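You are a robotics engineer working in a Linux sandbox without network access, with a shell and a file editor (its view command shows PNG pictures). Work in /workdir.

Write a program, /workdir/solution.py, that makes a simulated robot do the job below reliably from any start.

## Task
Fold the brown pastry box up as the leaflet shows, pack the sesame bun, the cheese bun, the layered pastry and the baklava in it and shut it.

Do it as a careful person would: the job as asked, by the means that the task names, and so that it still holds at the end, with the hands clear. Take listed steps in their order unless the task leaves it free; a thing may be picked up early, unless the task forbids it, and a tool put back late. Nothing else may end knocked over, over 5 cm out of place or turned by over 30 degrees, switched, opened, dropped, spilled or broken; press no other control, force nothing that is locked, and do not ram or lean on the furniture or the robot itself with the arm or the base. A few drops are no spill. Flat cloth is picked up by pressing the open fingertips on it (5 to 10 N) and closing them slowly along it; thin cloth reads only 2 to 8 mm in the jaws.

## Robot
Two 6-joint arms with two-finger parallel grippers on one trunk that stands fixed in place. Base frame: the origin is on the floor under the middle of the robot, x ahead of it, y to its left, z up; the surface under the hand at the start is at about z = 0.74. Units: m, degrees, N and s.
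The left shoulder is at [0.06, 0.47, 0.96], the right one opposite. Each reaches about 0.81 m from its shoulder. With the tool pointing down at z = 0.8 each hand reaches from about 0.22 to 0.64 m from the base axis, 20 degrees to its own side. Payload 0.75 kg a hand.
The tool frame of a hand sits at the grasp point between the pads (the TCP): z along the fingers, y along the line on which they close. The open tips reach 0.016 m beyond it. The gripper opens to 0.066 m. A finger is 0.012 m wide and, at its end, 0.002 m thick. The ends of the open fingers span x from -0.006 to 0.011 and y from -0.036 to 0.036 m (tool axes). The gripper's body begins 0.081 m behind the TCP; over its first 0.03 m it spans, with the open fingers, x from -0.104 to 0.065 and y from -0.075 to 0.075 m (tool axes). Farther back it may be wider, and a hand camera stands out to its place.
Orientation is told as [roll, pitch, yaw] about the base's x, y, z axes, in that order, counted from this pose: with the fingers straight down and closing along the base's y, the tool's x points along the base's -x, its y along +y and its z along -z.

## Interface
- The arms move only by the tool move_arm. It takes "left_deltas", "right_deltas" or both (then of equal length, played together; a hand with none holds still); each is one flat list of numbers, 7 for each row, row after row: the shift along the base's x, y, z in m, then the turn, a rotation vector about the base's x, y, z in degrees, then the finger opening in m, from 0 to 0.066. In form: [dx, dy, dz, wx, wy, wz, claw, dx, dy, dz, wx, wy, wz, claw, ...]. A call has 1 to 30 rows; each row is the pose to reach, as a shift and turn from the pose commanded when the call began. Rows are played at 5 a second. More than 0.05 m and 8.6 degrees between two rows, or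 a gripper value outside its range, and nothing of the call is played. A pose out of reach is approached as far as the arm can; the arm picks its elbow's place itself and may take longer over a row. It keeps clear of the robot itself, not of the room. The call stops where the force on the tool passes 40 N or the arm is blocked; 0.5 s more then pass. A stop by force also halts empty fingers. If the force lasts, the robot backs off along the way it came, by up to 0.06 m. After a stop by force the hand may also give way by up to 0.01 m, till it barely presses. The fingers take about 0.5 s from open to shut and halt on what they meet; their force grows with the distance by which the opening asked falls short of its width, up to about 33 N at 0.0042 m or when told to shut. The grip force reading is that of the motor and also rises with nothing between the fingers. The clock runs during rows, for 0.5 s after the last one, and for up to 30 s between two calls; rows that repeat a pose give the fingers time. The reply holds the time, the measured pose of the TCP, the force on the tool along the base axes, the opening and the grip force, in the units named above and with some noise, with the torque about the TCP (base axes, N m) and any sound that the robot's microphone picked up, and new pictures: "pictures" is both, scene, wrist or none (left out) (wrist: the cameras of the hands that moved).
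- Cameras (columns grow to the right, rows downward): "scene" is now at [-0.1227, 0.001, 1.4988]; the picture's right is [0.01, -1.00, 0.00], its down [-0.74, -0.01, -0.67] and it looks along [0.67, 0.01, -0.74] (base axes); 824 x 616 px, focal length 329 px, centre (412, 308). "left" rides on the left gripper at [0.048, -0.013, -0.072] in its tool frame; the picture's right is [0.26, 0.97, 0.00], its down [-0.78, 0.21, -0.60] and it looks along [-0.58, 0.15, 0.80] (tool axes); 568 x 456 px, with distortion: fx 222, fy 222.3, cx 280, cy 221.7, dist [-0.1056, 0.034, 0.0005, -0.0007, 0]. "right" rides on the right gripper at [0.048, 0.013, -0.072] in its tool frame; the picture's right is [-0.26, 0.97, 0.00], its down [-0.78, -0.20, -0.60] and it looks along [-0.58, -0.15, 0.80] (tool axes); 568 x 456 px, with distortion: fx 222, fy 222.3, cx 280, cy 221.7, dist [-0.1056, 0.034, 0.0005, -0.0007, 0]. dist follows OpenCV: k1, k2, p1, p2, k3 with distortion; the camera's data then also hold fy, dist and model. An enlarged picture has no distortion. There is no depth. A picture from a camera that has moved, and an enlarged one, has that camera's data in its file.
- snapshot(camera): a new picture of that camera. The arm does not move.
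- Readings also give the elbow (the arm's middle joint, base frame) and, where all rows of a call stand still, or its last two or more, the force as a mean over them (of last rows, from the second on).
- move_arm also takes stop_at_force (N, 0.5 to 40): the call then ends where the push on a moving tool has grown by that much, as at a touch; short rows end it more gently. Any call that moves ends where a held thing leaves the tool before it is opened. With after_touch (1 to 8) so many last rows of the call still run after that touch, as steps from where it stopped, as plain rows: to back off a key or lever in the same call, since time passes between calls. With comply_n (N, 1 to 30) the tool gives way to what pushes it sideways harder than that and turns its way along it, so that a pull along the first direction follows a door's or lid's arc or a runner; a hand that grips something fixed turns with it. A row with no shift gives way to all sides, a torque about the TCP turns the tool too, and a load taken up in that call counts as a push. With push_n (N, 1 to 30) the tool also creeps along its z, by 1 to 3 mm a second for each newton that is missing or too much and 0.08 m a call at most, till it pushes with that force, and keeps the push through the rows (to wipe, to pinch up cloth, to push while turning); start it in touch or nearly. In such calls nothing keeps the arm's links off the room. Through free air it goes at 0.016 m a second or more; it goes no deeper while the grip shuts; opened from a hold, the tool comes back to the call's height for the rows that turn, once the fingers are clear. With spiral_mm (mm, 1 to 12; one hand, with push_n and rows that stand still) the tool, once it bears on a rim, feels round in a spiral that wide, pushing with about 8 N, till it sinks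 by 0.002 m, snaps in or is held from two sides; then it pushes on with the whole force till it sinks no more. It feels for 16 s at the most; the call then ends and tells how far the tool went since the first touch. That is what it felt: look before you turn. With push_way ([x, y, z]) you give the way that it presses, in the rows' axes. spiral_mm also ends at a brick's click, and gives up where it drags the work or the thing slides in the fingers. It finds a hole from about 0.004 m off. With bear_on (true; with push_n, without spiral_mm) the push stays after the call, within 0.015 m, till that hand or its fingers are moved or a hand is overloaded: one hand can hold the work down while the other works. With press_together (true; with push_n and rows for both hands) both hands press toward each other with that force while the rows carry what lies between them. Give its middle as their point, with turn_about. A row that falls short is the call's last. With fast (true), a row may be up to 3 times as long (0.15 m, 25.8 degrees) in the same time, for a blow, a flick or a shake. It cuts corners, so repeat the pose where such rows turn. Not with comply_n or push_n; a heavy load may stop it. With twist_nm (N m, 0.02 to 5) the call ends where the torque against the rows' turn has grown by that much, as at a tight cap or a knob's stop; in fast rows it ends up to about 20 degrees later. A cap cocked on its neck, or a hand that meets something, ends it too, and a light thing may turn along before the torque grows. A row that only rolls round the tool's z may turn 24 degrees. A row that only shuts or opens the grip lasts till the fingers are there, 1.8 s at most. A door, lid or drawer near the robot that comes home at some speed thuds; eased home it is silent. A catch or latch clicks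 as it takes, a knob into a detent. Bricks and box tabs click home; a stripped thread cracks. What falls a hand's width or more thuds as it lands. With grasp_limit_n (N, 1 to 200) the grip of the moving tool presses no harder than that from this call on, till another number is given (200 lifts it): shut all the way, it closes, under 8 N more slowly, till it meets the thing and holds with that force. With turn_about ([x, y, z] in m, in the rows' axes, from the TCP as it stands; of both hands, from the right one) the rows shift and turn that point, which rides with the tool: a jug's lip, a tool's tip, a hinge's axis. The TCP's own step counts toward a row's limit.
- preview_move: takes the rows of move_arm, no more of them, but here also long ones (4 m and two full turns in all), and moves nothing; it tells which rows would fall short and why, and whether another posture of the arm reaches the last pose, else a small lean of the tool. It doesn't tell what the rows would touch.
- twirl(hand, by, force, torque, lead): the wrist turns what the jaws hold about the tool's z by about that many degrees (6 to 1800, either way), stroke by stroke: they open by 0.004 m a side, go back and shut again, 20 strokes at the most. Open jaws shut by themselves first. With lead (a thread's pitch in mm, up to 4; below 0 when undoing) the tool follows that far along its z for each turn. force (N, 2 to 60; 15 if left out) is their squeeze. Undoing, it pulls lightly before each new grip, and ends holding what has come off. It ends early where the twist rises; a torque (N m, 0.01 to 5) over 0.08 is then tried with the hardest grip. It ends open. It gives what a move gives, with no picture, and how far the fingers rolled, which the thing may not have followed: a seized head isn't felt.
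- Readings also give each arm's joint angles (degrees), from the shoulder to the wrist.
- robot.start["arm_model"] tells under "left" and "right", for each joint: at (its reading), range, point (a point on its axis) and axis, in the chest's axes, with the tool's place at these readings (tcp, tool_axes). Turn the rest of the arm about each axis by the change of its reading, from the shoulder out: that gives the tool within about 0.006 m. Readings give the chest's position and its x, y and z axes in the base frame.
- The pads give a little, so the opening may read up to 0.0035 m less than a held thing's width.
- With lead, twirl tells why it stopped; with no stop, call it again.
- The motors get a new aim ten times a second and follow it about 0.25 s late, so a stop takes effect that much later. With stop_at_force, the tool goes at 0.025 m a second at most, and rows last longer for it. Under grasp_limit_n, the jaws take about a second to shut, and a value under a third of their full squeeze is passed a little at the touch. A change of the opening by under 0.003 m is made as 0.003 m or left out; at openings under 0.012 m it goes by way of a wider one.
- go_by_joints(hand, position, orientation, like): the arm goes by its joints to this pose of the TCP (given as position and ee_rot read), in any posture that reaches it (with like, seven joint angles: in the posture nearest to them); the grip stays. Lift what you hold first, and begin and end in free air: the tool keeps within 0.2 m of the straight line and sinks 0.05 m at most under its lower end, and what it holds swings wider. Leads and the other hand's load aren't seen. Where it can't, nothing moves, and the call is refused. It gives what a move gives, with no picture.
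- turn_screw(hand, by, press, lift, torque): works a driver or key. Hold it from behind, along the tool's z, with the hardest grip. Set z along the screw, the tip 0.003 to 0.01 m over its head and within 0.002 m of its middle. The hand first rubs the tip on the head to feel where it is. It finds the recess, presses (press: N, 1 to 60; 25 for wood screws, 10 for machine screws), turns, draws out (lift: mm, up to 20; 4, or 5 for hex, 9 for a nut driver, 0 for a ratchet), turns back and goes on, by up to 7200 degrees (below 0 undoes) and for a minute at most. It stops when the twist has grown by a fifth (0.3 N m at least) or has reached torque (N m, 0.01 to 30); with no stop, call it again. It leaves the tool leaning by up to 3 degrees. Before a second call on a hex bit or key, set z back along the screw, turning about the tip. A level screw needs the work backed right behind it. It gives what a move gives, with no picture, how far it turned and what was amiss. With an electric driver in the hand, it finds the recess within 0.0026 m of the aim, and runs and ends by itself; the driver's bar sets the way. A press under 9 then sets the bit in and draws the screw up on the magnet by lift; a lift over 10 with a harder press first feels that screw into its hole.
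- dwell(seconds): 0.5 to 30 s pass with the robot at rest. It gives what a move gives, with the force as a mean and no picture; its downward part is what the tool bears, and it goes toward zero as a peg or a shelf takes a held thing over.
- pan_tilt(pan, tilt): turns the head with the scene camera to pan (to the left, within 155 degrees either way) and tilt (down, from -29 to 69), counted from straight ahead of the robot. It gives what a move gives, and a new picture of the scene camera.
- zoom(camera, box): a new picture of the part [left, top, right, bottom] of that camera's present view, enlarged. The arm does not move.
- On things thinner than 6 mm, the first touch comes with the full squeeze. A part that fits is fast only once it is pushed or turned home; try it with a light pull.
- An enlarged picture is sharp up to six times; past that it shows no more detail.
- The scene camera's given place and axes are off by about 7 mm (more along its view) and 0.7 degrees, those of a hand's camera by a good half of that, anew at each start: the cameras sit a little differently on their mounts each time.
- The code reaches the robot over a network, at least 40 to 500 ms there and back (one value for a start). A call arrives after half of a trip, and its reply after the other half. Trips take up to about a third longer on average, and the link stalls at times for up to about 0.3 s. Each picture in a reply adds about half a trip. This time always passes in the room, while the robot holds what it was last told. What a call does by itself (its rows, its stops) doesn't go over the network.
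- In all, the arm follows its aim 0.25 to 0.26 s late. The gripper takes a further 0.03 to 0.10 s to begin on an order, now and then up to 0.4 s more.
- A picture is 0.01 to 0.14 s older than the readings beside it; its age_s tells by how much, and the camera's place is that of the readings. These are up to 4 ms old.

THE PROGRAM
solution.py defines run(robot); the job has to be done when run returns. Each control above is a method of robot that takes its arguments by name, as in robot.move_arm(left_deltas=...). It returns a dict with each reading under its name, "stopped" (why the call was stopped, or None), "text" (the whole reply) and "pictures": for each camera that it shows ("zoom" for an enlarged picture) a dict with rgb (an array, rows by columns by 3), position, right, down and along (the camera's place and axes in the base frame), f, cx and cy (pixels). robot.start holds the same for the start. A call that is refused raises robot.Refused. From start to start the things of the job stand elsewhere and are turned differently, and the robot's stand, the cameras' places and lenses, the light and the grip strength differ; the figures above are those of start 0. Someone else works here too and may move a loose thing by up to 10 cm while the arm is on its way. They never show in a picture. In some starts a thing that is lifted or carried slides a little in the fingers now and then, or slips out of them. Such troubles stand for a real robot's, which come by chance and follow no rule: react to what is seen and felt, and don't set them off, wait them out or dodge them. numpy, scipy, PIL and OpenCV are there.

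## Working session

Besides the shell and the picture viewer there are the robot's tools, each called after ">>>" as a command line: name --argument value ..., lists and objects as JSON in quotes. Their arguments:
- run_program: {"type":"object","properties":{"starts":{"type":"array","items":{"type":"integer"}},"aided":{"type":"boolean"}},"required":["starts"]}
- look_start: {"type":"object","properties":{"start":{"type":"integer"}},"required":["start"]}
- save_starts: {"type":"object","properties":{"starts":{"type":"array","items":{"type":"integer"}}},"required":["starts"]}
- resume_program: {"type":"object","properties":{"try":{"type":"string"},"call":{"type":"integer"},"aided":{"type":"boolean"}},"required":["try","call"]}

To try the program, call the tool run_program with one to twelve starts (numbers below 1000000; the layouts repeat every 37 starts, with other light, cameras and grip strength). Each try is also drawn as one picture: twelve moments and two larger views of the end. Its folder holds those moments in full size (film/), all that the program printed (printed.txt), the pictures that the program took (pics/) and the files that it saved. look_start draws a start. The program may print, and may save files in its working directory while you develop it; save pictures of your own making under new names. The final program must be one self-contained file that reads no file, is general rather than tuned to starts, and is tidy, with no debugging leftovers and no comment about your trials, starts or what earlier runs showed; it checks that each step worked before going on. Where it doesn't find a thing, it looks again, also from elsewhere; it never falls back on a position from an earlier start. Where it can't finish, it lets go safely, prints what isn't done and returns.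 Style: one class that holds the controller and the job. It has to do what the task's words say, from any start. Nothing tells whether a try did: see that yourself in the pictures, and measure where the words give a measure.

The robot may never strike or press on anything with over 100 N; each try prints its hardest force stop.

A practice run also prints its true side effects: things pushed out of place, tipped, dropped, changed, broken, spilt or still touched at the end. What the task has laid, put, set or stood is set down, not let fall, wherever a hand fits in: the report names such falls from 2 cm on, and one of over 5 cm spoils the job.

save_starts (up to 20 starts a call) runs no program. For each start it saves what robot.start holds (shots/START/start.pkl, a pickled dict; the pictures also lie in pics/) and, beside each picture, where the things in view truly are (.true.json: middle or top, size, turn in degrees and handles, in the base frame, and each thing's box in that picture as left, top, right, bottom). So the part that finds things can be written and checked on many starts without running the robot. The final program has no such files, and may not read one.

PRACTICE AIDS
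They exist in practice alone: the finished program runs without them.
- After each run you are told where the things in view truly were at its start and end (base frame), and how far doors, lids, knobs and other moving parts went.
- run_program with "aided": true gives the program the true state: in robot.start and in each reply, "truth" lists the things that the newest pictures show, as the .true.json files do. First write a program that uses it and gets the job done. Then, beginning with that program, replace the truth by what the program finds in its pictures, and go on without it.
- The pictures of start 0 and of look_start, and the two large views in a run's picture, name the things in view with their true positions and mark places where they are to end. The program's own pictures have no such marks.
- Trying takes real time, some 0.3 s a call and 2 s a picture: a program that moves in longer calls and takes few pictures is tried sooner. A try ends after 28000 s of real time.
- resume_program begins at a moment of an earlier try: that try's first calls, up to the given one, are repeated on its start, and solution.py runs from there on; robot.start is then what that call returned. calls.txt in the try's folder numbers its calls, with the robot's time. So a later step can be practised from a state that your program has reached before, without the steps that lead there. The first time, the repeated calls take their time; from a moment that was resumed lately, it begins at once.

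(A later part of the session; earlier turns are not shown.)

```bash
cd /workdir && sed -n 340,670p src/d_job.py
```

```text
            self.release_wall()
            self.check()

    def work_on_front_wall(self):
        sprung = front_angles(range(15, 76, 3), [(top, inner) for top in (5, 30, 55) for inner in range(5, 80, 10)])
        self.questions = [sprung + front_angles((87, 90), ((75, 104), (90, 90)))]
        if self.folds[FRONT] < 15:
            self.crease_front_wall()
        elif self.folds[FRONT] < 80 and self.clicks < 2:
            self.roll_inner_wall()
        else:
            self.seat_tabs()

    def build_front_wall(self):
        self.until(lambda: self.locked, self.work_on_front_wall, 10, "the front wall does not lock")
        self.folds[[FRONT, TOP, INNER, *SIDE.values()]] = 90

    # ------------------------------------------------------------ back wall and lid

    def rise(self):
        return self.folds[BACK] + self.folds[LID]

    def on_front_wall(self, tilt):
        """Jaws across the rolled wall, with the tray tipped about its back edge."""
        grip = self.tipped(vec(0, -0.088, 0.03), self.leaning(0, 0, 0, False), END_Y * Y, Y, tilt)
        return dict(grip, p=grip["p"] + min(tilt / 5000, 0.003) * Z)

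    def crease_back_wall(self):
        """Tips the empty tray against the flat lid, so that the lid stands off the table afterwards."""
        self.questions = [lid_angles(0, 45)]
        self.bring_to(self.station((0.35, 0.335, 0.37), (0.15, 0.135, 0.17)), 0.02)
        self.grip_wall(**self.on_front_wall(0))
        self.move({LEFT: [self.on_front_wall(tilt) for tilt in range(5, 66, 5)]}, hold=8)
        self.expect_grip(0.004)
        self.move({LEFT: [self.on_front_wall(tilt) for tilt in (*range(60, 5, -5), 7, 4, 2, 0)]})
        self.release_wall()
        self.folds[BACK] = 17
        self.check()

    def hold_front_wall(self):
        if not self.pressing(RIGHT):
            self.bring_to(self.station((0.35, 0.335, 0.37), (0.14, 0.13, 0.16)), 0.024)
            self.press_down(RIGHT, 0, -0.087, self.leaning(0, -47, -90), 16, 0.06, height=WALL + CARD)
            self.look()

    def behind_lid(self, rise, reach, lean):
        """A fingertip on the outer face of the lid, with the back wall as far up as it goes before the lid bends."""
        back = min(rise, np.interp(rise, (0, 20, 100), (0, 12, 90)))
        T = panel_poses(self.box, with_angles(self.folds, {BACK: back, LID: rise - back}))[LID]
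        return dict(p=apply(T, vec(0, LID_START + reach, -CARD / 2)), R=self.leaning(0, lean, 0))

    def raise_lid(self):
        """Gets a finger under the lid and pushes it up until the back wall stands."""
        self.questions = [lid_angles(0, 100)]
        self.hold_front_wall()
        rest = np.clip(self.rise() - 5, 6, 30)
        start = self.behind_lid(rest, 0.245, 30)
        self.hover(LEFT, start["p"], start["R"], FULL_GAP, 1)
        stages = ((rest + 2, 0.215, 30), (rest + 14, 0.205, 30), (48, 0.195, 30), (58, 0.18, 25), (72, 0.165, 12),
                  (86, 0.16, 0), (100, 0.16, 0), (115, 0.165, 0), (126, 0.165, 0))
        rising = [self.behind_lid(*stage) for stage in stages]
        self.move({LEFT: rising}, hold=12)
        self.move({LEFT: rising[:2:-1]})
        self.move({LEFT: dict(p=self.hands[LEFT].p - 0.085 * self.hands[LEFT].R[:, 2])})
        self.folds[[BACK, LID]] = 37, 15
        self.check(LEFT)

    def against(self, panel, angles, y, R, off=0.0):
        """The edges of both fingertips on the outer face of the lid or the flap."""
        T = panel_poses(self.box, with_angles(self.folds, angles))[panel]
        return dict(p=apply(T, vec(0, y, -CARD / 2 - off - TIP_HALF_WIDTH * abs(R[:, 0] @ T[:3, 2]))), R=R)

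    def on_lid(self, back, lid, reach, lean=15, off=0.0):
        return self.against(LID, {BACK: back, LID: lid}, LID_START + reach, self.leaning(0, lean, 90), off)

    def get_behind_lid(self):
        """Brings the left hand behind the raised lid; gives its way from there, on which the back wall stands up first."""
        back, lid = self.folds[[BACK, LID]]
        start = self.on_lid(back, lid, 0.15, 60, 0.02)
        self.hover(LEFT, start["p"] - 0.075 * start["R"][:, 2], start["R"], 0.04)
        stages = [(back, lid, 0.13, 60), (45, 25, 0.1, 50), (58, 28, 0.07, 40), (68, 28, 0.04, 32), (80, 30, 0.025, 25),
                  (90, 32, 0.025, 20), (90, 32, 0.025, 20), (90, 45, 0.03), (90, 52, 0.05), (90, 60, 0.09)]
        return [start] + [self.on_lid(*stage) for stage in stages if stage[0] >= back]

    def crease_lid(self):
        """Folds the lid well over the tray, so that it stays about upright afterwards."""
        self.questions = lid_angles(30, 115), angles_of(FLAP, -78, 30)
        self.hold_front_wall()
        path = self.get_behind_lid() + [self.on_lid(90, 65 if self.rise() < 60 else 73, 0.11)]
        self.move({LEFT: path}, step=0.02, hold=12)
        self.move({LEFT: path[::-1]})
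        self.folds[[BACK, LID, FLAP]] = 44, 32, -48
        self.check(LEFT)

    def raise_back_wall(self):
        self.until(lambda: self.rise() > 10, self.crease_back_wall, 3, "the back wall does not take a crease")
        self.until(lambda: self.rise() > 42, self.raise_lid, 4, "the back wall does not come up")
        self.until(lambda: self.rise() > 68, self.crease_lid, 4, "the back wall does not stay up")

    def on_wing(self, e, angle, slant, back=0.0, lower=0.0):
        """Jaws that straddle a wing from above, slanted away from the lid, with the lid lowered by some degrees."""
        c, s = cos_sin(slant)
        along, point = vec(-e * s, -c, 0), vec(e * (LID_X + np.interp(slant, (20, 45), (0.028, 0.035))), 0.285, 0)
        lid = {panel: self.folds[panel] * (1 - lower / self.rise()) for panel in (BACK, LID)}
        return self.on_panel(WING[e], {WING[e]: angle, **lid}, point - along * back, along, -e * Z)

    def fold_wing(self, e):
        """A first, steep grip folds the wing most of the way; only a slanted one can take it nearly flat.

        A lid that stands too steep for the arm's reach is bent back meanwhile.
        """
        self.questions = lid_angles(max(self.rise() - 30, 0), self.rise() + 20), angles_of(WING[e], -12, 114), angles_of(FLAP, -78, 30)
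        self.hold_front_wall()
        rest, excess = self.folds[WING[e]], min(self.rise() - 74, 24) if self.rise() > 80 else 0
        slant, top, force = (20, 136, 20) if rest < 55 or e > 0 and self.rise() > 85 else (45, 162, 200)
        self.hover(LEFT, **self.on_wing(e, rest, slant, 0.042), gap=0.04 if rest < 55 else 0.03)
        self.move({LEFT: [self.on_wing(e, rest, slant), dict(gap=0.0)]}, step=0.02, hold=4, grasp_limit_n=force)
        self.move({LEFT: [self.on_wing(e, rest + (top - rest) * share, slant, lower=2 * excess * share)
                          for share in np.linspace(0, 1, 18)[1:]]}, twist=8.2, hold=12)
        sprung = 0.555 * top
        back = [self.on_wing(e, sprung + (top - sprung) * share, slant, lower=excess * (1 + share)) for share in np.linspace(1, 0, 10)[1:]]
        self.move({LEFT: back + [dict(gap=0.016), {}, self.on_wing(e, sprung, slant, 0.045, excess)]}, twist=8.2)
        self.folds[WING[e]] = sprung
        self.folds[[BACK, LID]] *= 1 - excess / self.rise()
        self.check(LEFT)

    def fold_wings(self):
        for e in (-1, 1):
            self.until(lambda: self.folds[WING[e]] > 87, lambda: self.fold_wing(e), 7, "a wing does not stay folded")

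    def on_flap(self, angle, back=0.0):
        """Jaws that straddle the flap from its edge; they lower the lid as they turn, to spare the wrist."""
        lowered = {panel: np.interp(angle, (60, 120), (self.folds[panel], low)) for panel, low in ((BACK, 28), (LID, 8))}
        return self.on_panel(FLAP, {FLAP: angle, **lowered}, vec(0, LID_END + 0.026 + back, 0), -Y, -Z)

    def bend_flap(self):
        self.questions = lid_angles(15, 95), angles_of(FLAP, -78, 114)
        self.hold_front_wall()
        rest = min(self.folds[FLAP], 70)
        self.hover(LEFT, **self.on_flap(rest, 0.04), gap=0.04)
        self.move({LEFT: [self.on_flap(rest), dict(gap=0.0)]}, step=0.02, hold=4, grasp_limit_n=200)
        self.move({LEFT: [self.on_flap(angle) for angle in np.linspace(rest, 146, 24)[1:]]}, twist=8.2, hold=12)
        back = [self.on_flap(angle) for angle in np.linspace(146, 80, 9)[1:]]
        self.move({LEFT: back + [dict(gap=0.03), {}, self.on_flap(80, 0.04)]}, twist=8.2)
        self.folds[[FLAP, BACK]] = 82, 28
        self.check(LEFT)

    def fold_flap(self):
        self.until(lambda: self.folds[FLAP] > 70, self.bend_flap, 4, "the flap does not stay folded")
        self.park(RIGHT)

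    # ------------------------------------------------------------ packing

    def lies_in_box(self, pastry):
        return np.abs(self.in_box(vec(*pastry.xy, TABLE))[:2]).max() < SIDE_X - 0.012

    def count_pastries(self):
        """Finds the pastries: first in and beside the box, then farther off, then with the right hand's camera."""
        def add(view, middle, span):
            for pastry in find_pastries(view, middle, span):
                same = [other for other in found if other.kind is pastry.kind or np.linalg.norm(other.xy - pastry.xy) < 0.035]
                if len(same) < 1 + (pastry.kind is BUN) and all(np.linalg.norm(other.xy - pastry.xy) > 0.035 for other in found):
                    found.append(pastry)

        found, areas = [], [(self.at(0, 0), 0.075), (vec(0.42, -0.22), 0.24), (vec(0.42, 0.05), 0.24), (vec(0.65, -0.2), 0.24)]
        for middle, span in areas:
            if len(found) < 4:
                add(self.area_view(middle, span), middle, span)
        for middle in (self.at(0, -0.02), self.at(0, -0.18), vec(0.3, -0.15), vec(0.3, -0.3), vec(0.48, -0.25)):
            if len(found) < 4:
                spot = vec(*middle[:2], TABLE + 0.14)
                self.travel({RIGHT: dict(p=spot, R=self.reaching(RIGHT, [spot], -90, (0, -15)), gap=FULL_GAP)}, hold=2)
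                add(self.hand_view(RIGHT), middle, 0.09)
        return found

    def free_place(self, pastry, packed):
        """The pastry's own place in the box or, if another has come to lie there, the roomiest one."""
        def room(xy):
            sizes = [(other.kind.width + pastry.kind.width, other.kind.length + pastry.kind.length) for other in packed]
            return min([(np.abs(self.in_box(vec(*other.xy, TABLE))[:2] - xy) - np.array(size) / 2).max()
                        for other, size in zip(packed, sizes)] + [0.008])

        own = [xy for kind, xy in PLACES_IN_BOX if kind is pastry.kind]
        limit = vec(0.057, 0.068) - vec(pastry.kind.width, pastry.kind.length) / 2
        grid = [limit * (x, y) for x in np.linspace(-1, 1, 9) for y in np.linspace(-1, 1, 13)]
        return max(own + grid, key=lambda xy: room(xy) - 0.05 * min(np.linalg.norm(xy - spot) for spot in own))

    def carry_path(self, pastry, place, R, swing, tip_by):
        """Waypoints from a grasp to the place in the box: low over the table, and high only over the wall."""
        start, end = vec(*pastry.xy, TABLE + 0.012), self.at(*place, 0.013 + 0.03 * abs(np.sin(np.radians(tip_by))))
        axis = unit(np.cross(Z, shoulder(RIGHT) - start))
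        near = np.abs(self.in_box(start)[:2]).max() < 0.16
        before = self.at(place[0] / 2, -0.15, 0.056 + 0.026 * near)
        path = [dict(p=start + (before[2] - start[2]) * Z * up, R=turn(tip_by * axis) @ turn(swing * Z) @ R) for up in (0, 1)]
        path += [dict(p=before + (path[1]["p"] - before) * left, R=turn(tip_by * left * axis) @ turn(swing * left * Z) @ R)
                 for left in np.linspace(1, 0, 9)[1:]]
        return path + [dict(p=vec(*p[:2], TABLE + 0.082), R=R) for p in (before, end)] + [dict(p=end, R=R)]

    def plan_carry(self, pastry, place):
        """Of the ways that the arm can go, the one that tips the pastry and turns the joints least."""
        options, spot = [], self.at(*place, 0.013)
        for facing in (90, -90):
            for lean in (0, 8, 16, 24):
                R = self.reaching(RIGHT, [spot, spot + 0.07 * Z], facing, (0, -lean), 0.592)
                for swing in (pastry.yaw - yaw_of(self.box)) % 180 + np.arange(-360, 360, 180):
                    for tip_by in (0, 7, -7, 14, -14, 21, 28):
                        path = self.carry_path(pastry, place, R, swing, tip_by)
                        postures = [self.posture(RIGHT, row["p"], row["R"], 0.05) for row in path]
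                        if any(q is None for q in postures) or min(-row["R"][2, 2] for row in path) < cos_sin(33)[0]:
                            continue
                        steps = np.degrees(np.abs(np.diff(postures, axis=0)))
                        if steps.max() < 60 and np.abs(postures)[:, 5].max() < np.radians(165) and all(
                                clear_of_platform(row["p"], row["R"]) and wrist_reach(RIGHT, row["p"], row["R"]) < 0.594 for row in path):
                            options.append((abs(tip_by) + steps.sum() / 100 + lean / 10, R, swing, tip_by))
                            break
        if not options:
            raise Setback(f"the {pastry.kind.name} is out of reach")
        return min(options, key=lambda option: option[0])[1:]

    def look_down_on(self, pastry, grasp, height):
        """The pastry as the hand's camera sees it from above the grasp."""
        self.move({RIGHT: dict(p=grasp["p"] + height * Z, R=grasp["R"])}, hold=2)
        self.settle(RIGHT)
        for seen in find_pastries(self.hand_view(RIGHT), pastry.xy, 0.02):
            if seen.kind is pastry.kind:
                return seen
        raise Setback(f"the {pastry.kind.name} is no longer where it was")

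    def pack_one(self, pastry, place):
        R, swing, tip_by = self.plan_carry(pastry, place)
        grasp = self.carry_path(pastry, place, R, swing, tip_by)[0]
        self.hover(RIGHT, grasp["p"] + 0.088 * Z, grasp["R"], FULL_GAP)
        for height in (0.075, 0.04):
            seen = self.look_down_on(pastry, grasp, height)
            pastry, swing = seen, swing + (seen.yaw - pastry.yaw + 90) % 180 - 90
            grasp, *path, end = self.carry_path(pastry, place, R, swing, tip_by)
        self.move({RIGHT: [dict(grasp, p=grasp["p"] + 0.035 * Z), grasp]}, step=0.012, hold=1)
        self.move({RIGHT: dict(gap=0.0)}, hold=6, grasp_limit_n=2.5)
        if self.gap(RIGHT) < 0.6 * pastry.kind.width:
            raise Setback(f"the jaws missed the {pastry.kind.name}")
        self.move({RIGHT: path}, carrying=True, hold=1)
        self.settle(RIGHT)
        if self.gap(RIGHT) < 0.5 * pastry.kind.width:
            raise Setback(f"the {pastry.kind.name} has slipped out")
        self.move({RIGHT: end}, step=0.015, hold=2, carrying=True)
        self.move({RIGHT: dict(gap=pastry.kind.width + 0.006)}, hold=2)
        self.move({RIGHT: dict(p=end["p"] + 0.08 * Z)}, step=0.02)

    def pack_next(self):
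        """Packs the next pastry in the task's order: the redder bun has the sesame."""
        self.bring_to(self.station((0.35, 0.33, 0.36), (0.1, 0.08, 0.115)), 0.01)
        self.check(LEFT, RIGHT)
        pastries = self.count_pastries()
        self.packed = [pastry for pastry in pastries if self.lies_in_box(pastry)]
        waiting = [pastry for pastry in pastries if not self.lies_in_box(pastry)]
        if waiting:
            pastry = min(waiting, key=lambda p: (-p.kind.width, -p.redness))
            self.pack_one(pastry, self.free_place(pastry, self.packed))
        elif len(pastries) < 4:
            raise Setback("a pastry is not in sight")

    def pack(self):
        self.questions = [lid_angles(max(self.rise() - 12, 0), self.rise() + 12)]
        self.until(lambda: len(self.packed) == 4, self.pack_next, 14, "not all four pastries are in the box")

    # ------------------------------------------------------------ shutting

    def before_flap(self, lid, angle, reach=0.034, off=0.0):
        return self.against(FLAP, {BACK: 90, LID: lid, FLAP: angle}, LID_END + reach, self.leaning(0, -50, -90), off)

    def close_lid(self):
        """The left hand stands the back wall up and lowers the lid; the right one stops the tray, then tucks the flap in."""
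        self.questions = [lid_angles(15, 186)]
        self.bring_to(self.station((0.35, 0.33, 0.36), (0.1, 0.08, 0.115)), 0.02)
        self.hover(RIGHT, self.at(0, -0.108, 0.03), self.leaning(0, -50, -90), 0.05, watch=True)
        self.move({RIGHT: dict(p=self.at(0, -0.0975, 0.03))}, hold=1)
        self.move({LEFT: self.get_behind_lid() + [self.on_lid(90, 68, 0.12)]}, step=0.02, hold=1)
        self.expect_lid_to_yield()
        self.settle(LEFT)
        self.move({LEFT: {}}, hold=1)
        self.folds[[BACK, LID]] = 85, 73
        self.look(lid_angles(140, 172))
        self.move({RIGHT: [dict(p=self.at(0, -0.115, 0.035)), dict(p=self.at(0, -0.125, 0.08)), self.before_flap(68, 78, off=0.008)]},
                  step=0.02, hold=1)
        self.settle(RIGHT)
        self.move({RIGHT: [self.before_flap(68, angle) for angle in (80, 90, 100, 110, 120)]}, step=0.008, hold=1)
        self.move({LEFT: [self.on_lid(90, angle, 0.12) for angle in (72, 76, 80)],
                   RIGHT: [self.before_flap(72, 120), self.before_flap(76, 120, 0.027)]}, step=0.005, hold=1)
        self.move({RIGHT: [dict(p=self.at(0, -0.11, 0.075)), dict(p=self.at(0, -0.15, 0.12))]})
        self.move({LEFT: [self.on_lid(90, angle, 0.15) for angle in (85, 90)]}, step=0.005, hold=2)
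        self.expect_lid_to_yield()
        self.move({LEFT: [self.on_lid(90, 91, 0.15), dict(push=-5 * Z), dict(push=-10 * Z)]}, step=0.005, hold=6)
        self.move({LEFT: [dict(push=NONE), self.on_lid(90, 82, 0.15)]}, step=0.003, hold=2)
        self.folds[[BACK, LID, FLAP]] = 90, 91, 90
        self.check(LEFT, RIGHT)

    def expect_lid_to_yield(self):
        if self.miss(LEFT)[2] > 0.012:
            raise Setback("the lid has landed on a wall")

    def shut(self):
        self.until(lambda: self.rise() > 175, self.close_lid, 5, "the lid does not stay shut")

    # ------------------------------------------------------------ the job

    def get_ready(self):
        self.until(lambda: self.room is not None, self.calibrate, 3, "the flat box could not be measured")

    def steps(self):
        return (("finding the box", self.get_ready), ("raising the sides", self.raise_sides), ("folding the ears in", self.fold_ears),
                ("building the front wall", self.build_front_wall), ("raising the back wall", self.raise_back_wall),
                ("folding the wings", self.fold_wings), ("folding the flap", self.fold_flap),
                ("packing the pastries", self.pack), ("shutting the lid", self.shut))

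    def run(self):
        steps = self.steps()
        for k, (_, step) in enumerate(steps):
            try:
                step()
            except Setback as setback:
                self.let_go()
                print(f"Stopped, as {setback}. Not done: {', '.join(name for name, _ in steps[k:])}.")
                return
        print("The box is folded, packed and shut.")


def run(robot):
    PastryBoxJob(robot).run()
```

```bash
cd /workdir && cat src/dev.py && cat mk2.py && cat ex/full.py && cat sm.py && cat lg.sh
```

```text
# ======================= DEV ONLY
import pickle, base64, builtins, sys, traceback, time
np.set_printoptions(precision=1,suppress=True,linewidth=220)
def print(*a):
    with open('log.txt','a') as f: builtins.print(*a,file=f)
TN={'front wall':FRONT,'wall top':TOP,'inner wall':INNER,'back wall':BACK,'lid':LID,'lid flap':FLAP,'right side':7,'left side':8,'right lid wing':9,'left lid wing':10,'right front ear':11,'right back ear':12,'left front ear':13,'left back ear':14}
SN=['B','fw','top','in','bw','lid','flap','S+','S-','W+','W-','E+f','E+b','E-f','E-b']
class Dev(PastryBoxJob):
    def __init__(s,robot):
        s.n=0; s.T={}; s.quiet=False
        if STATE:
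            import zlib; d=pickle.loads(zlib.decompress(base64.b64decode(STATE))); s.__dict__.update(d); s.robot=robot; s.reading={**s.reading,**robot.start}
        else: super().__init__(robot)
        s.note(robot.start)
    def mark(s,name):
        d={k:v for k,v in s.__dict__.items() if k not in('robot',)}
        d['reading']={k:v for k,v in s.reading.items() if k not in('pictures','truth')}; d['head']={**s.head,'rgb':np.zeros_like(s.head['rgb'])[:,:,:3]}
        import zlib
        open('state_%s.txt'%name,'w').write('%d %s'%(s.n,base64.b64encode(zlib.compress(pickle.dumps(d))).decode())); print('=====',name,'call',s.n,'t',s.reading['t'])
    def note(s,r):
        for t in r.get('truth') or []: s.T[t['name'].replace('brown pastry box ','')]={**t,'n':s.n}
    def call(s,control,**kw):
        s.n+=1; r=super().call(control,**kw); s.note(r)
        snd=[l for l in r['text'].split('\n') if 'sound' in l.lower() or 'click' in l.lower()]
        if snd: print('SOUND',snd)
        if r.get('stopped') or 'short' in r['text']: print('STOPPED',r.get('stopped'),[l for l in r['text'].split('\n') if 'short' in l])
        return r
    def move(s,paths,**kw):
        try: return super().move(paths,**kw)
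        finally:
            fr=sys._getframe(1)
            if not s.quiet and s.box is not None and fr.f_code.co_name not in('park','lift','calibrate','travel'): s.show('%s:%d'%(fr.f_code.co_name,fr.f_lineno),paths)
    def show(s,tag,hs=MIRROR):
        for h in hs:
            A=s.box[:3,:3]; print(f'[{s.n}]',tag,h[0],'B',s.in_box(s.tip(h))*1000,'err',s.miss(h)@A*1000,'F',np.array(s.reading[h+'_ft_force'])@A,'g %.1f'%(s.gap(h)*1000),'q',np.round(np.degrees(s.joints(h))).astype(int))
    def truth(s,tag='',fit=None):
        b=s.T.get('brown pastry box',{}); yaw=turn_between(s.box[:3,:3],np.eye(3))[2]
        print('  >',tag,'[%d]'%s.n,'true',b.get('centre'),b.get('yaw'),'tilt',b.get('tilt'),'est-true',(s.box[:2,3]-b['centre'][:2])*1000 if b else s.box[:2,3]*1000,'%.1f'%yaw,'q %.2f'%fit.quality if fit else '',
          ' '.join('%s=%.*f%s%s'%(SN[i],int(i in (1,2,3)),s.T[k]['now'],'' if s.T[k]['n']>=s.n-2 else '?','' if s.T[k]['now']==s.folds[i] else '/%.0f'%s.folds[i]) for k,i in TN.items() if k in s.T and (abs(s.T[k]['now'])>0.9 or abs(s.folds[i])>.9)))
    def settle(s,h):
        p=s.hands[h].sent[0]; super().settle(h); d=(s.hands[h].sent[0]-p)*1e3
        if np.linalg.norm(d)>3: print('SETTLE',h,d)
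    def true_fold(s,i): return s.T[[k for k in TN if TN[k]==i][0]]['now']
    def cheat(s):
        for k,i in TN.items():
            if k in s.T: s.folds[i]=s.T[k]['now']
    def look(s,*a,**kw):
        fit=super().look(*a,**kw); s.truth('look:'+sys._getframe(1).f_code.co_name,fit); return fit
    def peek(s,tag=''):
        v=s.box_view(); s.cheat()
        b=s.T.get('brown pastry box',{})
        fit=fit_box([v],s.box,s.folds,(0.02,0.02,1e-4,.01,.01,5),reaches=(30,20,12,8,5,3,3))
        if fit.quality>.5: s.box=flat_pose(*fit.pose[:2,3],turn_between(fit.pose[:3,:3],np.eye(3))[2])
        s.truth(tag,fit)
    def glance(s,tag=''):
        s.box_view(); s.truth(tag)
    def measure_shot(s,view,fit):
        print('shot',view.camera,'q %.2f hits %d'%(fit.quality,fit.hits),None if view.q is None else np.round(np.degrees(view.q))); return PastryBoxJob.measure_shot(view,fit)
    def solve_calibration(s,shots):
        s.sol=None; r=super().solve_calibration(shots); s.sol=(r.cost,np.sqrt(np.diag(np.linalg.inv(r.jac.T@r.jac))),np.linalg.norm(r.fun[30:].reshape(-1,6),axis=1)); return r
    def count_pastries(s):
        f=super().count_pastries()
        print('  pastries',[(p.kind.name[:3],'%.2f'%p.match,'r%.2f'%p.redness,s.near(p)) for p in f]); return f
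    def look_down_on(s,*a):
        p=super().look_down_on(*a); print('  down',p.kind.name,'%.2f'%p.match,s.near(p)); return p
    def near(s,p):
        c=[(np.linalg.norm(p.xy-t['centre'][:2]),k,t) for k,t in s.T.items() if k in('sesame bun','cheese bun','layered pastry','baklava')]
        if not c: return np.round(s.in_box(vec(*p.xy,TABLE))[:2]*1000)
        _,k,t=min(c,key=lambda x:x[0]); return '%s %s dyaw %.0f B%s'%(k[:3],(p.xy-t['centre'][:2])*1000,(p.yaw-t['yaw']+90)%180-90,s.in_box(np.array(t['centre']))*1000)
    def plan_carry(s,*a):
        r=super().plan_carry(*a); print('  carry',a[0].kind.name,a[1]*1000,'swing %.0f tip %d'%r[1:],'tool',r[0][:,2]*100); return r
    def bring_to(s,goal,*a):
        print('  bring_to',goal*(1000,1000,1),'from',place_of(s.box)*(1000,1000,1)); super().bring_to(goal,*a)
    def calibrate(s):
        super().calibrate(); print('cal cost %.1f'%s.sol[0],s.sol[2])
        for h in MIRROR: print(h,np.degrees(s.joint_offset[h]),s.mount[h]*[1e3,1e3,1e3,1,1,1])
        print('scene',s.mount[SCENE]*[1e3,1e3,1e3,1,1,1]); s.truth('cal')
def run(robot):
    b=Dev(robot)
    try: experiment(b)
    except Exception: print(traceback.format_exc())
def close_up(b,hand,pt,half,name):
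    v=b.hand_view(hand); c=np.clip(project(v,pt[None])[0],half+1,np.array([567,455])-half)
    r=b.call('zoom',camera=hand,box=[int(c[0]-half),int(c[1]-half*.8),int(c[0]+half),int(c[1]+half*.8)])
    cv2.imwrite(name,(255*(r['pictures']['zoom']['rgb'][::-1,::-1,2::-1]/255)**.5).astype(np.uint8))
import sys,glob
# mk2.py EXP [RUN STAGE]
parts=sorted(glob.glob('src/[a-z]_*.py'))+['src/dev.py','ex/%s.py'%sys.argv[1]]; st='None'
if len(sys.argv)>2:
    d='runs/'+sys.argv[2]; n,b=open('%s/state_%s.txt'%(d,sys.argv[3])).read().split(); st=repr(b); print('resume',d,'call',n)
open('solution.py','w').write(''.join(open(p).read() for p in parts)+'STATE=%s\n'%st)
def experiment(b):
    steps=b.steps()
    for i in range(getattr(b,'k',0),len(steps)):
        b.k=i; b.mark('s%d'%i)
        try: steps[i][1]()
        except Setback as e:
            print('FAILED',steps[i][0],e); b.let_go(); b.glance('end'); return
    b.k=len(steps); b.mark('end'); b.glance('end'); print('DONE t',b.reading['t'])
import sys,glob,re
for d in sorted(glob.glob('runs/%s_*'%sys.argv[1])):
    try: L=open(d+'/log.txt').read().split('\n')
    except Exception: print(d,'no log'); continue
    out=[]; checks=0
    for l in L:
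        m=re.match(r'===== (\w+) call (\d+) t ([\d.]+)',l)
        if m: out.append('(%d) %s@%s'%(checks,m[1],m[2])); checks=0
        elif 'look:check' in l: checks+=1
        elif l.startswith('Starting over'): out.append('\n    !'+l[18:110]+'\n   ')
        elif l.startswith(('FAILED','DONE','Traceback')): out.append('\n  '+l[:150])
        elif l.startswith('SOUND'): out.append(l[15:-2])
    print(d[5:],' '.join(out))
    e=[l for l in L if '> end' in l]
    if e: print('  ',re.sub(r'/-?\d+','',re.sub(' +',' ',e[-1]))[:230])
#!/bin/bash
# lg.sh RUN FROM [hide] [width] : log from a mark on
sed -n "/$2/,\$p" /workdir/runs/$1/log.txt | grep -Ev "^shot|^left|^right|^scene|hover:|look:confirm${3:+|$3}" | sed -E 's/ +/ /g; s/\[ /[/g; s/ tilt 0//; s/, 0.74[12]\]/]/' | cut -c1-${4:-170}
```

```bash
cd /workdir && ./lg.sh 083_start42 's7 call' 'bring_to' 210 | head -90; ls runs/083_start42; ls runs/083_start42/pics | tail -50 | head -60
```

```text
===== s7 call 316 t 908.2
[320] grip_wall:1131 l B [86.6 -1.1 39.3] err [-0. -1.2 -0.7] F [1. -1.2 5.9] g 2.2 q [40 42 78 -2 58 125]
[321] lead:1143 l B [68.1 -55.7 40.5] err [-0.7 -0.5 0.5] F [-4.5 4.5 0.5] g 2.2 q [46 46 70 -3 62 133]
[322] release_wall:1134 l B [87.5 -1.9 40.8] err [0.9 -2.1 0.8] F [-0.2 0.3 0.5] g 26.3 q [46 46 70 -3 62 133]
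 > look:check [326] true [0.35, 0.098] -1.0 est-true [-1.8 1.7] -0.4 q 0.74 fw=89.5?/90 top=90.5?/90 in=88.7?/90 bw=24/23 lid=33/33 flap=82/83 S+=89?/90 S-=90?/90 W+=90/89 W-=90/91 E+f=90?/87 E+b=82/82 E-f=90?/
 pastries [('bun', '0.96', 'r0.00', 'che [0.1 1.6] dyaw 3 B[96.1 -465.1 19. ]'), ('bun', '0.94', 'r0.09', 'ses [0.4 2.5] dyaw 5 B[111.2 -334. 19. ]'), ('bak', '0.91', 'r0.03', 'bak [1.1 1.1] dyaw 1 B[165.8 -421
 carry bun [31. 29.] swing 36 tip 0 tool [4.4 47. -88.1]
[331] look_down_on:1611 r B [111.7 -331.4 86.5] err [0.2 0.1 -0.5] F [0.4 0.9 1.7] g 65.9 q [19 35 87 27 68 57]
 down bun 0.97 ses [0.1 3.9] dyaw 1 B[111.2 -334. 19. ]
[333] look_down_on:1611 r B [111.4 -329.9 54.3] err [0.2 0.2 2.3] F [-0.4 0.5 1.6] g 65.9 q [19 38 90 29 62 57]
 down bun 0.96 ses [-0.2 3.8] dyaw -1 B[111.2 -334. 19. ]
[335] pack_one:1626 r B [109.7 -330.9 10.7] err [-1.3 -0.7 -1.3] F [-1.4 -0.6 2.3] g 65.9 q [19 42 91 31 57 55]
[336] pack_one:1627 r B [110.3 -330.1 10.2] err [-0.7 0.1 -1.8] F [0.5 0.2 2.4] g 44.8 q [19 42 91 32 57 55]
[337] pack_one:1630 r B [30.6 29.4 80.9] err [-0.4 0.4 -1.1] F [-5.6 -8. -0.1] g 44.8 q [59 60 40 12 56 141]
[338] pack_one:1634 r B [30.8 28. 12.7] err [-0.2 -1. -0.3] F [-0.1 -0.5 1.7] g 44.8 q [59 65 43 14 48 138]
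[339] pack_one:1635 r B [31. 28.3 12.5] err [-0. -0.7 -0.5] F [0.4 -0.5 1.5] g 58.8 q [59 65 43 14 48 138]
[340] pack_one:1636 r B [30.5 30.6 93.8] err [-0.5 1.6 0.8] F [1.2 1.4 -2.6] g 58.8 q [59 60 38 12 58 141]
 > look:check [344] true [0.35, 0.098] -1.0 est-true [-1.7 1.7] -0.4 q 0.74 fw=89.5?/90 top=90.5?/90 in=88.7?/90 bw=24/23 lid=33/33 flap=82/83 S+=89?/90 S-=90?/90 W+=90/89 W-=90/91 E+f=90?/87 E+b=82/82 E-f=90?/
 pastries [('bun', '0.70', 'r0.10', 'ses [-3.4 3.2] dyaw -14 B[31.6 24.5 18. ]'), ('bun', '0.96', 'r0.00', 'che [0.1 1.6] dyaw 3 B[96.2 -465. 19. ]'), ('bak', '0.91', 'r0.03', 'bak [1. 1.1] dyaw 0 B[165.9 -421.
 carry bun [-31. -31.] swing 34 tip 0 tool [2.1 4.5 -99.9]
[349] look_down_on:1611 r B [96.9 -462.5 87.2] err [0.6 0.9 0.2] F [0.7 -0.6 2.1] g 65.9 q [14 20 107 1 53 66]
 down bun 0.97 che [0.5 2.6] dyaw 1 B[96.2 -465. 19. ]
[351] look_down_on:1611 r B [97.2 -462.2 52.3] err [0.4 0.2 0.3] F [1. 0. 1.8] g 65.9 q [14 24 109 1 47 67]
 down bun 0.98 che [0.5 2.4] dyaw 2 B[96.2 -465. 19. ]
[353] pack_one:1626 r B [96.7 -461.8 11.3] err [0. 0.8 -0.7] F [0.5 0. 1.5] g 65.9 q [14 30 109 2 42 66]
[354] pack_one:1627 r B [96.6 -462. 10.5] err [-0.1 0.7 -1.5] F [1. 0.8 2.8] g 44.4 q [14 30 109 2 42 66]
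STOPPED stopped in row 7 (right hand): the held thing left the tool; the commanded pose is now the measured one []
[355] pack_one:1630 r B [65.5 -373. 56.6] err [0. 0. 0.] F [-1.4 0.4 0.8] g 20.7 q [28 24 108 1 47 90]
Starting over, as the arm was stopped: stopped in row 7 (right hand): the held thing left the tool; the commanded pose is now the measured one.
[356] let_go:869 r B [65.4 -373. 85.3] err [-0.1 1.4 -1.3] F [-0.6 0.2 -1.5] g 34.8 q [28 20 107 1 52 90]
 > look:take_stock [359] true [0.35, 0.098] -1.0 est-true [-1.7 1.7] -0.4 q 0.75 fw=89.5/90 top=90.5/90 in=88.7/90 bw=24/24 lid=33/32 flap=82/83 S+=89?/90 S-=90?/90 W+=90/89 W-=90/91 E+f=90/87 E+b=82/82 E-f=90/
 > look:check [360] true [0.35, 0.098] -1.0 est-true [-1.7 1.7] -0.4 q 0.76 fw=89.5?/90 top=90.5?/90 in=88.7?/90 bw=24/24 lid=33/32 flap=82/83 S+=89?/90 S-=90?/90 W+=90/89 W-=90/91 E+f=90?/87 E+b=82/82 E-f=90?/
 pastries [('bun', '0.69', 'r0.10', 'ses [-2.5 2.4] dyaw -11 B[31.6 24.6 18. ]'), ('bak', '0.91', 'r0.03', 'bak [1. 1.2] dyaw 1 B[165.7 -421.5 16. ]'), ('bun', '0.75', 'r0.01', 'che [0.5 1.3] dyaw 1 B[80.7 -422
 carry bun [-31. -31.] swing 20 tip 0 tool [2.1 4.5 -99.9]
[365] look_down_on:1611 r B [79.9 -420.4 86.5] err [-1.3 0.5 -0.5] F [-0. 0.3 2.1] g 65.9 q [21 19 109 1 52 87]
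 down bun 0.92 che [0.8 2.1] dyaw 0 B[80.7 -422.1 19. ]
[367] look_down_on:1611 r B [82.5 -418.6 51.8] err [1. 1.4 -0.2] F [0.7 0.6 1.2] g 65.9 q [21 24 110 1 46 87]
 down bun 0.89 che [1.1 1.7] dyaw 0 B[80.7 -422.1 19. ]
[369] pack_one:1626 r B [80.8 -419.4 11.8] err [-1.1 1. -0.2] F [0.7 0.2 1.1] g 65.9 q [21 29 111 1 39 86]
[370] pack_one:1627 r B [80.5 -420.4 11.2] err [-1.4 0. -0.8] F [-0.7 -0.4 2.9] g 44.4 q [21 29 111 1 39 85]
STOPPED stopped in row 8 (right hand): the held thing left the tool; the commanded pose is now the measured one []
[371] pack_one:1630 r B [48.7 -331.2 55.6] err [0. 0. 0.] F [-0.2 0.7 0. ] g 21.5 q [35 25 107 0 47 107]
Starting over, as the arm was stopped: stopped in row 8 (right hand): the held thing left the tool; the commanded pose is now the measured one.
[372] let_go:869 r B [47.8 -330.7 83.2] err [-0.5 2. -2.3] F [0. -0.1 -3.4] g 35.5 q [35 21 106 0 51 107]
 > look:take_stock [375] true [0.35, 0.098] -1.0 est-true [-1.7 1.7] -0.4 q 0.76 fw=89.5/90 top=90.5/90 in=88.7/90 bw=24/24 lid=33/32 flap=82/83 S+=89?/90 S-=90?/90 W+=90/89 W-=90/91 E+f=90/87 E+b=82/82 E-f=90/
 > look:check [376] true [0.35, 0.098] -1.0 est-true [-1.7 1.6] -0.4 q 0.76 fw=89.5?/90 top=90.5?/90 in=88.7?/90 bw=24/24 lid=33/32 flap=82/83 S+=89?/90 S-=90?/90 W+=90/89 W-=90/91 E+f=90?/87 E+b=82/82 E-f=90?/
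 pastries [('bun', '0.69', 'r0.10', 'ses [-2.7 1.4] dyaw -7 B[31.6 24.6 18. ]'), ('bak', '0.91', 'r0.03', 'bak [1. 1.2] dyaw 1 B[165.7 -421.5 16. ]'), ('bun', '0.83', 'r0.00', 'che [21.5 -9.9] dyaw -3 B[64.4 -3
 carry bun [-31. -31.] swing 7 tip 0 tool [2.2 4.5 -99.9]
[381] look_down_on:1611 r B [86.2 -387.5 87. ] err [0.2 -0.5 0. ] F [1.1 0.5 1.5] g 65.9 q [25 21 105 0 52 105]
 down bun 0.60 che [0.4 -11.7] dyaw -21 B[64.4 -377.2 46. ]
[383] look_down_on:1611 r B [64.5 -389.4 51.4] err [-0.3 -0.6 -0.6] F [1.3 -0.2 1.1] g 65.9 q [27 22 112 -1 44 124]
Starting over, as the bun is no longer where it was.
[385] let_go:869 r B [63.4 -390. 82.1] err [-0.5 0.1 0.2] F [0.6 1.6 -3.2] g 65.9 q [27 18 111 -1 48 125]
 > look:take_stock [388] true [0.35, 0.098] -1.0 est-true [-1.7 1.7] -0.4 q 0.75 fw=89.5/90 top=90.5/90 in=88.7/90 bw=24/24 lid=33/32 flap=82/83 S+=89?/90 S-=90?/90 W+=90/89 W-=90/91 E+f=90/87 E+b=82/82 E-f=90/
 > look:check [389] true [0.35, 0.098] -1.0 est-true [-1.7 1.7] -0.4 q 0.76 fw=89.5?/90 top=90.5?/90 in=88.7?/90 bw=24/24 lid=33/32 flap=82/83 S+=89?/90 S-=90?/90 W+=90/89 W-=90/91 E+f=90?/87 E+b=82/82 E-f=90?/
 pastries [('bun', '0.69', 'r0.10', 'ses [-3.1 1.4] dyaw -8 B[31.6 24.6 18. ]'), ('bak', '0.91', 'r0.03', 'bak [1. 1.1] dyaw 0 B[165.7 -421.5 16. ]'), ('bun', '0.83', 'r0.00', 'che [21.6 -9.9] dyaw -3 B[64.4 -3
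 carry bun [-31. -31.] swing 7 tip 0 tool [2.1 4.5 -99.9]
[394] look_down_on:1611 r B [86.2 -386.6 87.2] err [0.1 0.3 0.2] F [0.7 0.1 2. ] g 65.9 q [25 21 105 0 52 105]
 down bun 0.61 che [0.1 -12. ] dyaw -23 B[64.4 -377.2 46. ]
[396] look_down_on:1611 r B [65.1 -389.4 51.3] err [0.5 -0.2 -0.7] F [1.2 0. 1.1] g 65.9 q [27 23 112 -1 44 126]
Starting over, as the bun is no longer where it was.
[398] let_go:869 r B [63.3 -389.6 82. ] err [-0.4 0.8 0.1] F [-0. 0.3 -2.2] g 65.9 q [27 18 111 -1 48 126]
 > look:take_stock [401] true [0.35, 0.098] -1.0 est-true [-1.7 1.7] -0.4 q 0.75 fw=89.5/90 top=90.5/90 in=88.7/90 bw=24/24 lid=33/32 flap=82/83 S+=89?/90 S-=90?/90 W+=90/89 W-=90/91 E+f=90/87 E+b=82/82 E-f=90/
 > look:check [402] true [0.35, 0.098] -1.0 est-true [-1.7 1.7] -0.4 q 0.76 fw=89.5?/90 top=90.5?/90 in=88.7?/90 bw=24/24 lid=33/32 flap=82/83 S+=89?/90 S-=90?/90 W+=90/89 W-=90/91 E+f=90?/87 E+b=82/82 E-f=90?/
 pastries [('bun', '0.69', 'r0.10', 'ses [-2.7 1.2] dyaw -7 B[31.6 24.6 18. ]'), ('bak', '0.91', 'r0.03', 'bak [1. 1.2] dyaw 1 B[165.7 -421.5 16. ]'), ('bun', '0.83', 'r0.00', 'che [21.6 -10. ] dyaw -3 B[64.4 -
 carry bun [-31. -31.] swing 7 tip 0 tool [2.1 4.5 -99.9]
[407] look_down_on:1611 r B [86. -386.8 86.5] err [-0. 0.2 -0.5] F [1.3 -0.1 2. ] g 65.9 q [25 21 105 0 52 105]
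 down bun 0.61 che [0.4 -11.9] dyaw -22 B[64.4 -377.2 46. ]
[409] look_down_on:1611 r B [64.7 -390.8 52.1] err [-0.2 -1.7 0.1] F [0.4 0.7 1.9] g 65.9 q [27 22 112 -1 44 124]
Starting over, as the bun is no longer where it was.
[411] let_go:869 r B [63.2 -390.6 81.4] err [-0.8 -0.3 -0.5] F [-0.1 -0.8 -2.1] g 65.9 q [27 18 111 -1 49 125]
 > look:take_stock [414] true [0.35, 0.098] -1.0 est-true [-1.7 1.7] -0.4 q 0.76 fw=89.5/90 top=90.5/90 in=88.7/90 bw=24/24 lid=33/32 flap=82/83 S+=89?/90 S-=90?/90 W+=90/89 W-=90/91 E+f=90/87 E+b=82/82 E-f=90/
 > look:check [415] true [0.35, 0.098] -1.0 est-true [-1.7 1.6] -0.4 q 0.76 fw=89.5?/90 top=90.5?/90 in=88.7?/90 bw=24/24 lid=33/32 flap=82/83 S+=89?/90 S-=90?/90 W+=90/89 W-=90/91 E+f=90?/87 E+b=82/82 E-f=90?/
 pastries [('bun', '0.69', 'r0.10', 'ses [-2.4 2.1] dyaw -11 B[31.6 24.6 18. ]'), ('bak', '0.91', 'r0.03', 'bak [1.1 1.1] dyaw 1 B[165.7 -421.5 16. ]'), ('bun', '0.83', 'r0.00', 'che [21.6 -10. ] dyaw -3 B[64.4
 carry bun [-31. -31.] swing 7 tip 0 tool [2.2 4.5 -99.9]
[420] look_down_on:1611 r B [85.2 -386.3 87.3] err [-0.9 0.7 0.3] F [0.6 -1.4 2.2] g 65.9 q [25 21 105 0 52 104]
 down bun 0.59 che [0.1 -12.1] dyaw -28 B[64.4 -377.2 46. ]
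[422] look_down_on:1611 r B [65.6 -390.7 52.2] err [1. -1.4 0.2] F [0.8 0.6 1.9] g 65.9 q [27 22 112 -1 44 131]
Starting over, as the bun is no longer where it was.
[424] let_go:869 r B [63.3 -391. 80.3] err [-0.3 -0.7 -1.7] F [-1. -0.5 -2.3] g 65.9 q [27 18 112 -2 48 132]
 > look:take_stock [427] true [0.35, 0.098] -1.0 est-true [-1.7 1.7] -0.4 q 0.75 fw=89.5/90 top=90.5/90 in=88.7/90 bw=24/24 lid=33/32 flap=82/83 S+=89?/90 S-=90?/90 W+=90/89 W-=90/91 E+f=90/87 E+b=82/82 E-f=90/
 > look:check [428] true [0.35, 0.098] -1.0 est-true [-1.7 1.7] -0.4 q 0.76 fw=89.5?/90 top=90.5?/90 in=88.7?/90 bw=24/24 lid=33/32 flap=82/83 S+=89?/90 S-=90?/90 W+=90/89 W-=90/91 E+f=90?/87 E+b=82/82 E-f=90?/
 pastries [('bun', '0.69', 'r0.10', 'ses [-2.3 2. ] dyaw -11 B[31.6 24.6 18. ]'), ('bak', '0.91', 'r0.03', 'bak [1. 1.2] dyaw 1 B[165.7 -421.5 16. ]'), ('bun', '0.83', 'r0.00', 'che [21.6 -10. ] dyaw -3 B[64.4 
 carry bun [-31. -31.] swing 7 tip 0 tool [2.1 4.5 -99.9]
[433] look_down_on:1611 r B [85.4 -386.8 87.1] err [-0.7 0.3 0.1] F [1.2 0.3 1.6] g 65.9 q [25 21 105 0 52 104]
 down bun 0.60 che [0.6 -11.8] dyaw -23 B[64.4 -377.2 46. ]
[435] look_down_on:1611 r B [65.6 -391.5 51.7] err [0.6 -2.5 -0.3] F [0.4 -0.7 1.9] g 65.9 q [26 22 112 -1 44 125]
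Starting over, as the bun is no longer where it was.
[437] let_go:869 r B [64. -390.5 81. ] err [-0.2 -0.4 -1. ] F [0.4 -0.3 -2. ] g 65.9 q [27 18 111 -1 48 125]
 > look:take_stock [440] true [0.35, 0.098] -1.0 est-true [-1.7 1.7] -0.4 q 0.76 fw=89.5/90 top=90.5/90 in=88.7/90 bw=24/24 lid=33/32 flap=82/83 S+=89?/90 S-=90?/90 W+=90/89 W-=90/91 E+f=90/87 E+b=82/82 E-f=90/
calls.txt
film
film.png
log.txt
pics
printed.txt
solution.py
state_s5.txt
state_s6.txt
state_s7.txt
522_zoom.json
522_zoom.png
523_zoom.json
523_zoom.png
524_zoom.json
524_zoom.png
528_right.json
528_right.png
531_right.json
531_right.png
535_zoom.json
535_zoom.png
536_zoom.json
536_zoom.png
537_zoom.json
537_zoom.png
538_zoom.json
538_zoom.png
542_right.json
542_right.png
544_right.json
544_right.png
548_zoom.json
548_zoom.png
549_zoom.json
549_zoom.png
550_zoom.json
550_zoom.png
551_zoom.json
551_zoom.png
555_right.json
555_right.png
557_right.json
557_right.png
562_zoom.json
562_zoom.png
563_zoom.json
563_zoom.png
564_zoom.json
564_zoom.png
565_zoom.json
565_zoom.png
569_right.json
569_right.png
571_right.json
571_right.png
575_zoom.json
575_zoom.png
576_zoom.json
576_zoom.png
```

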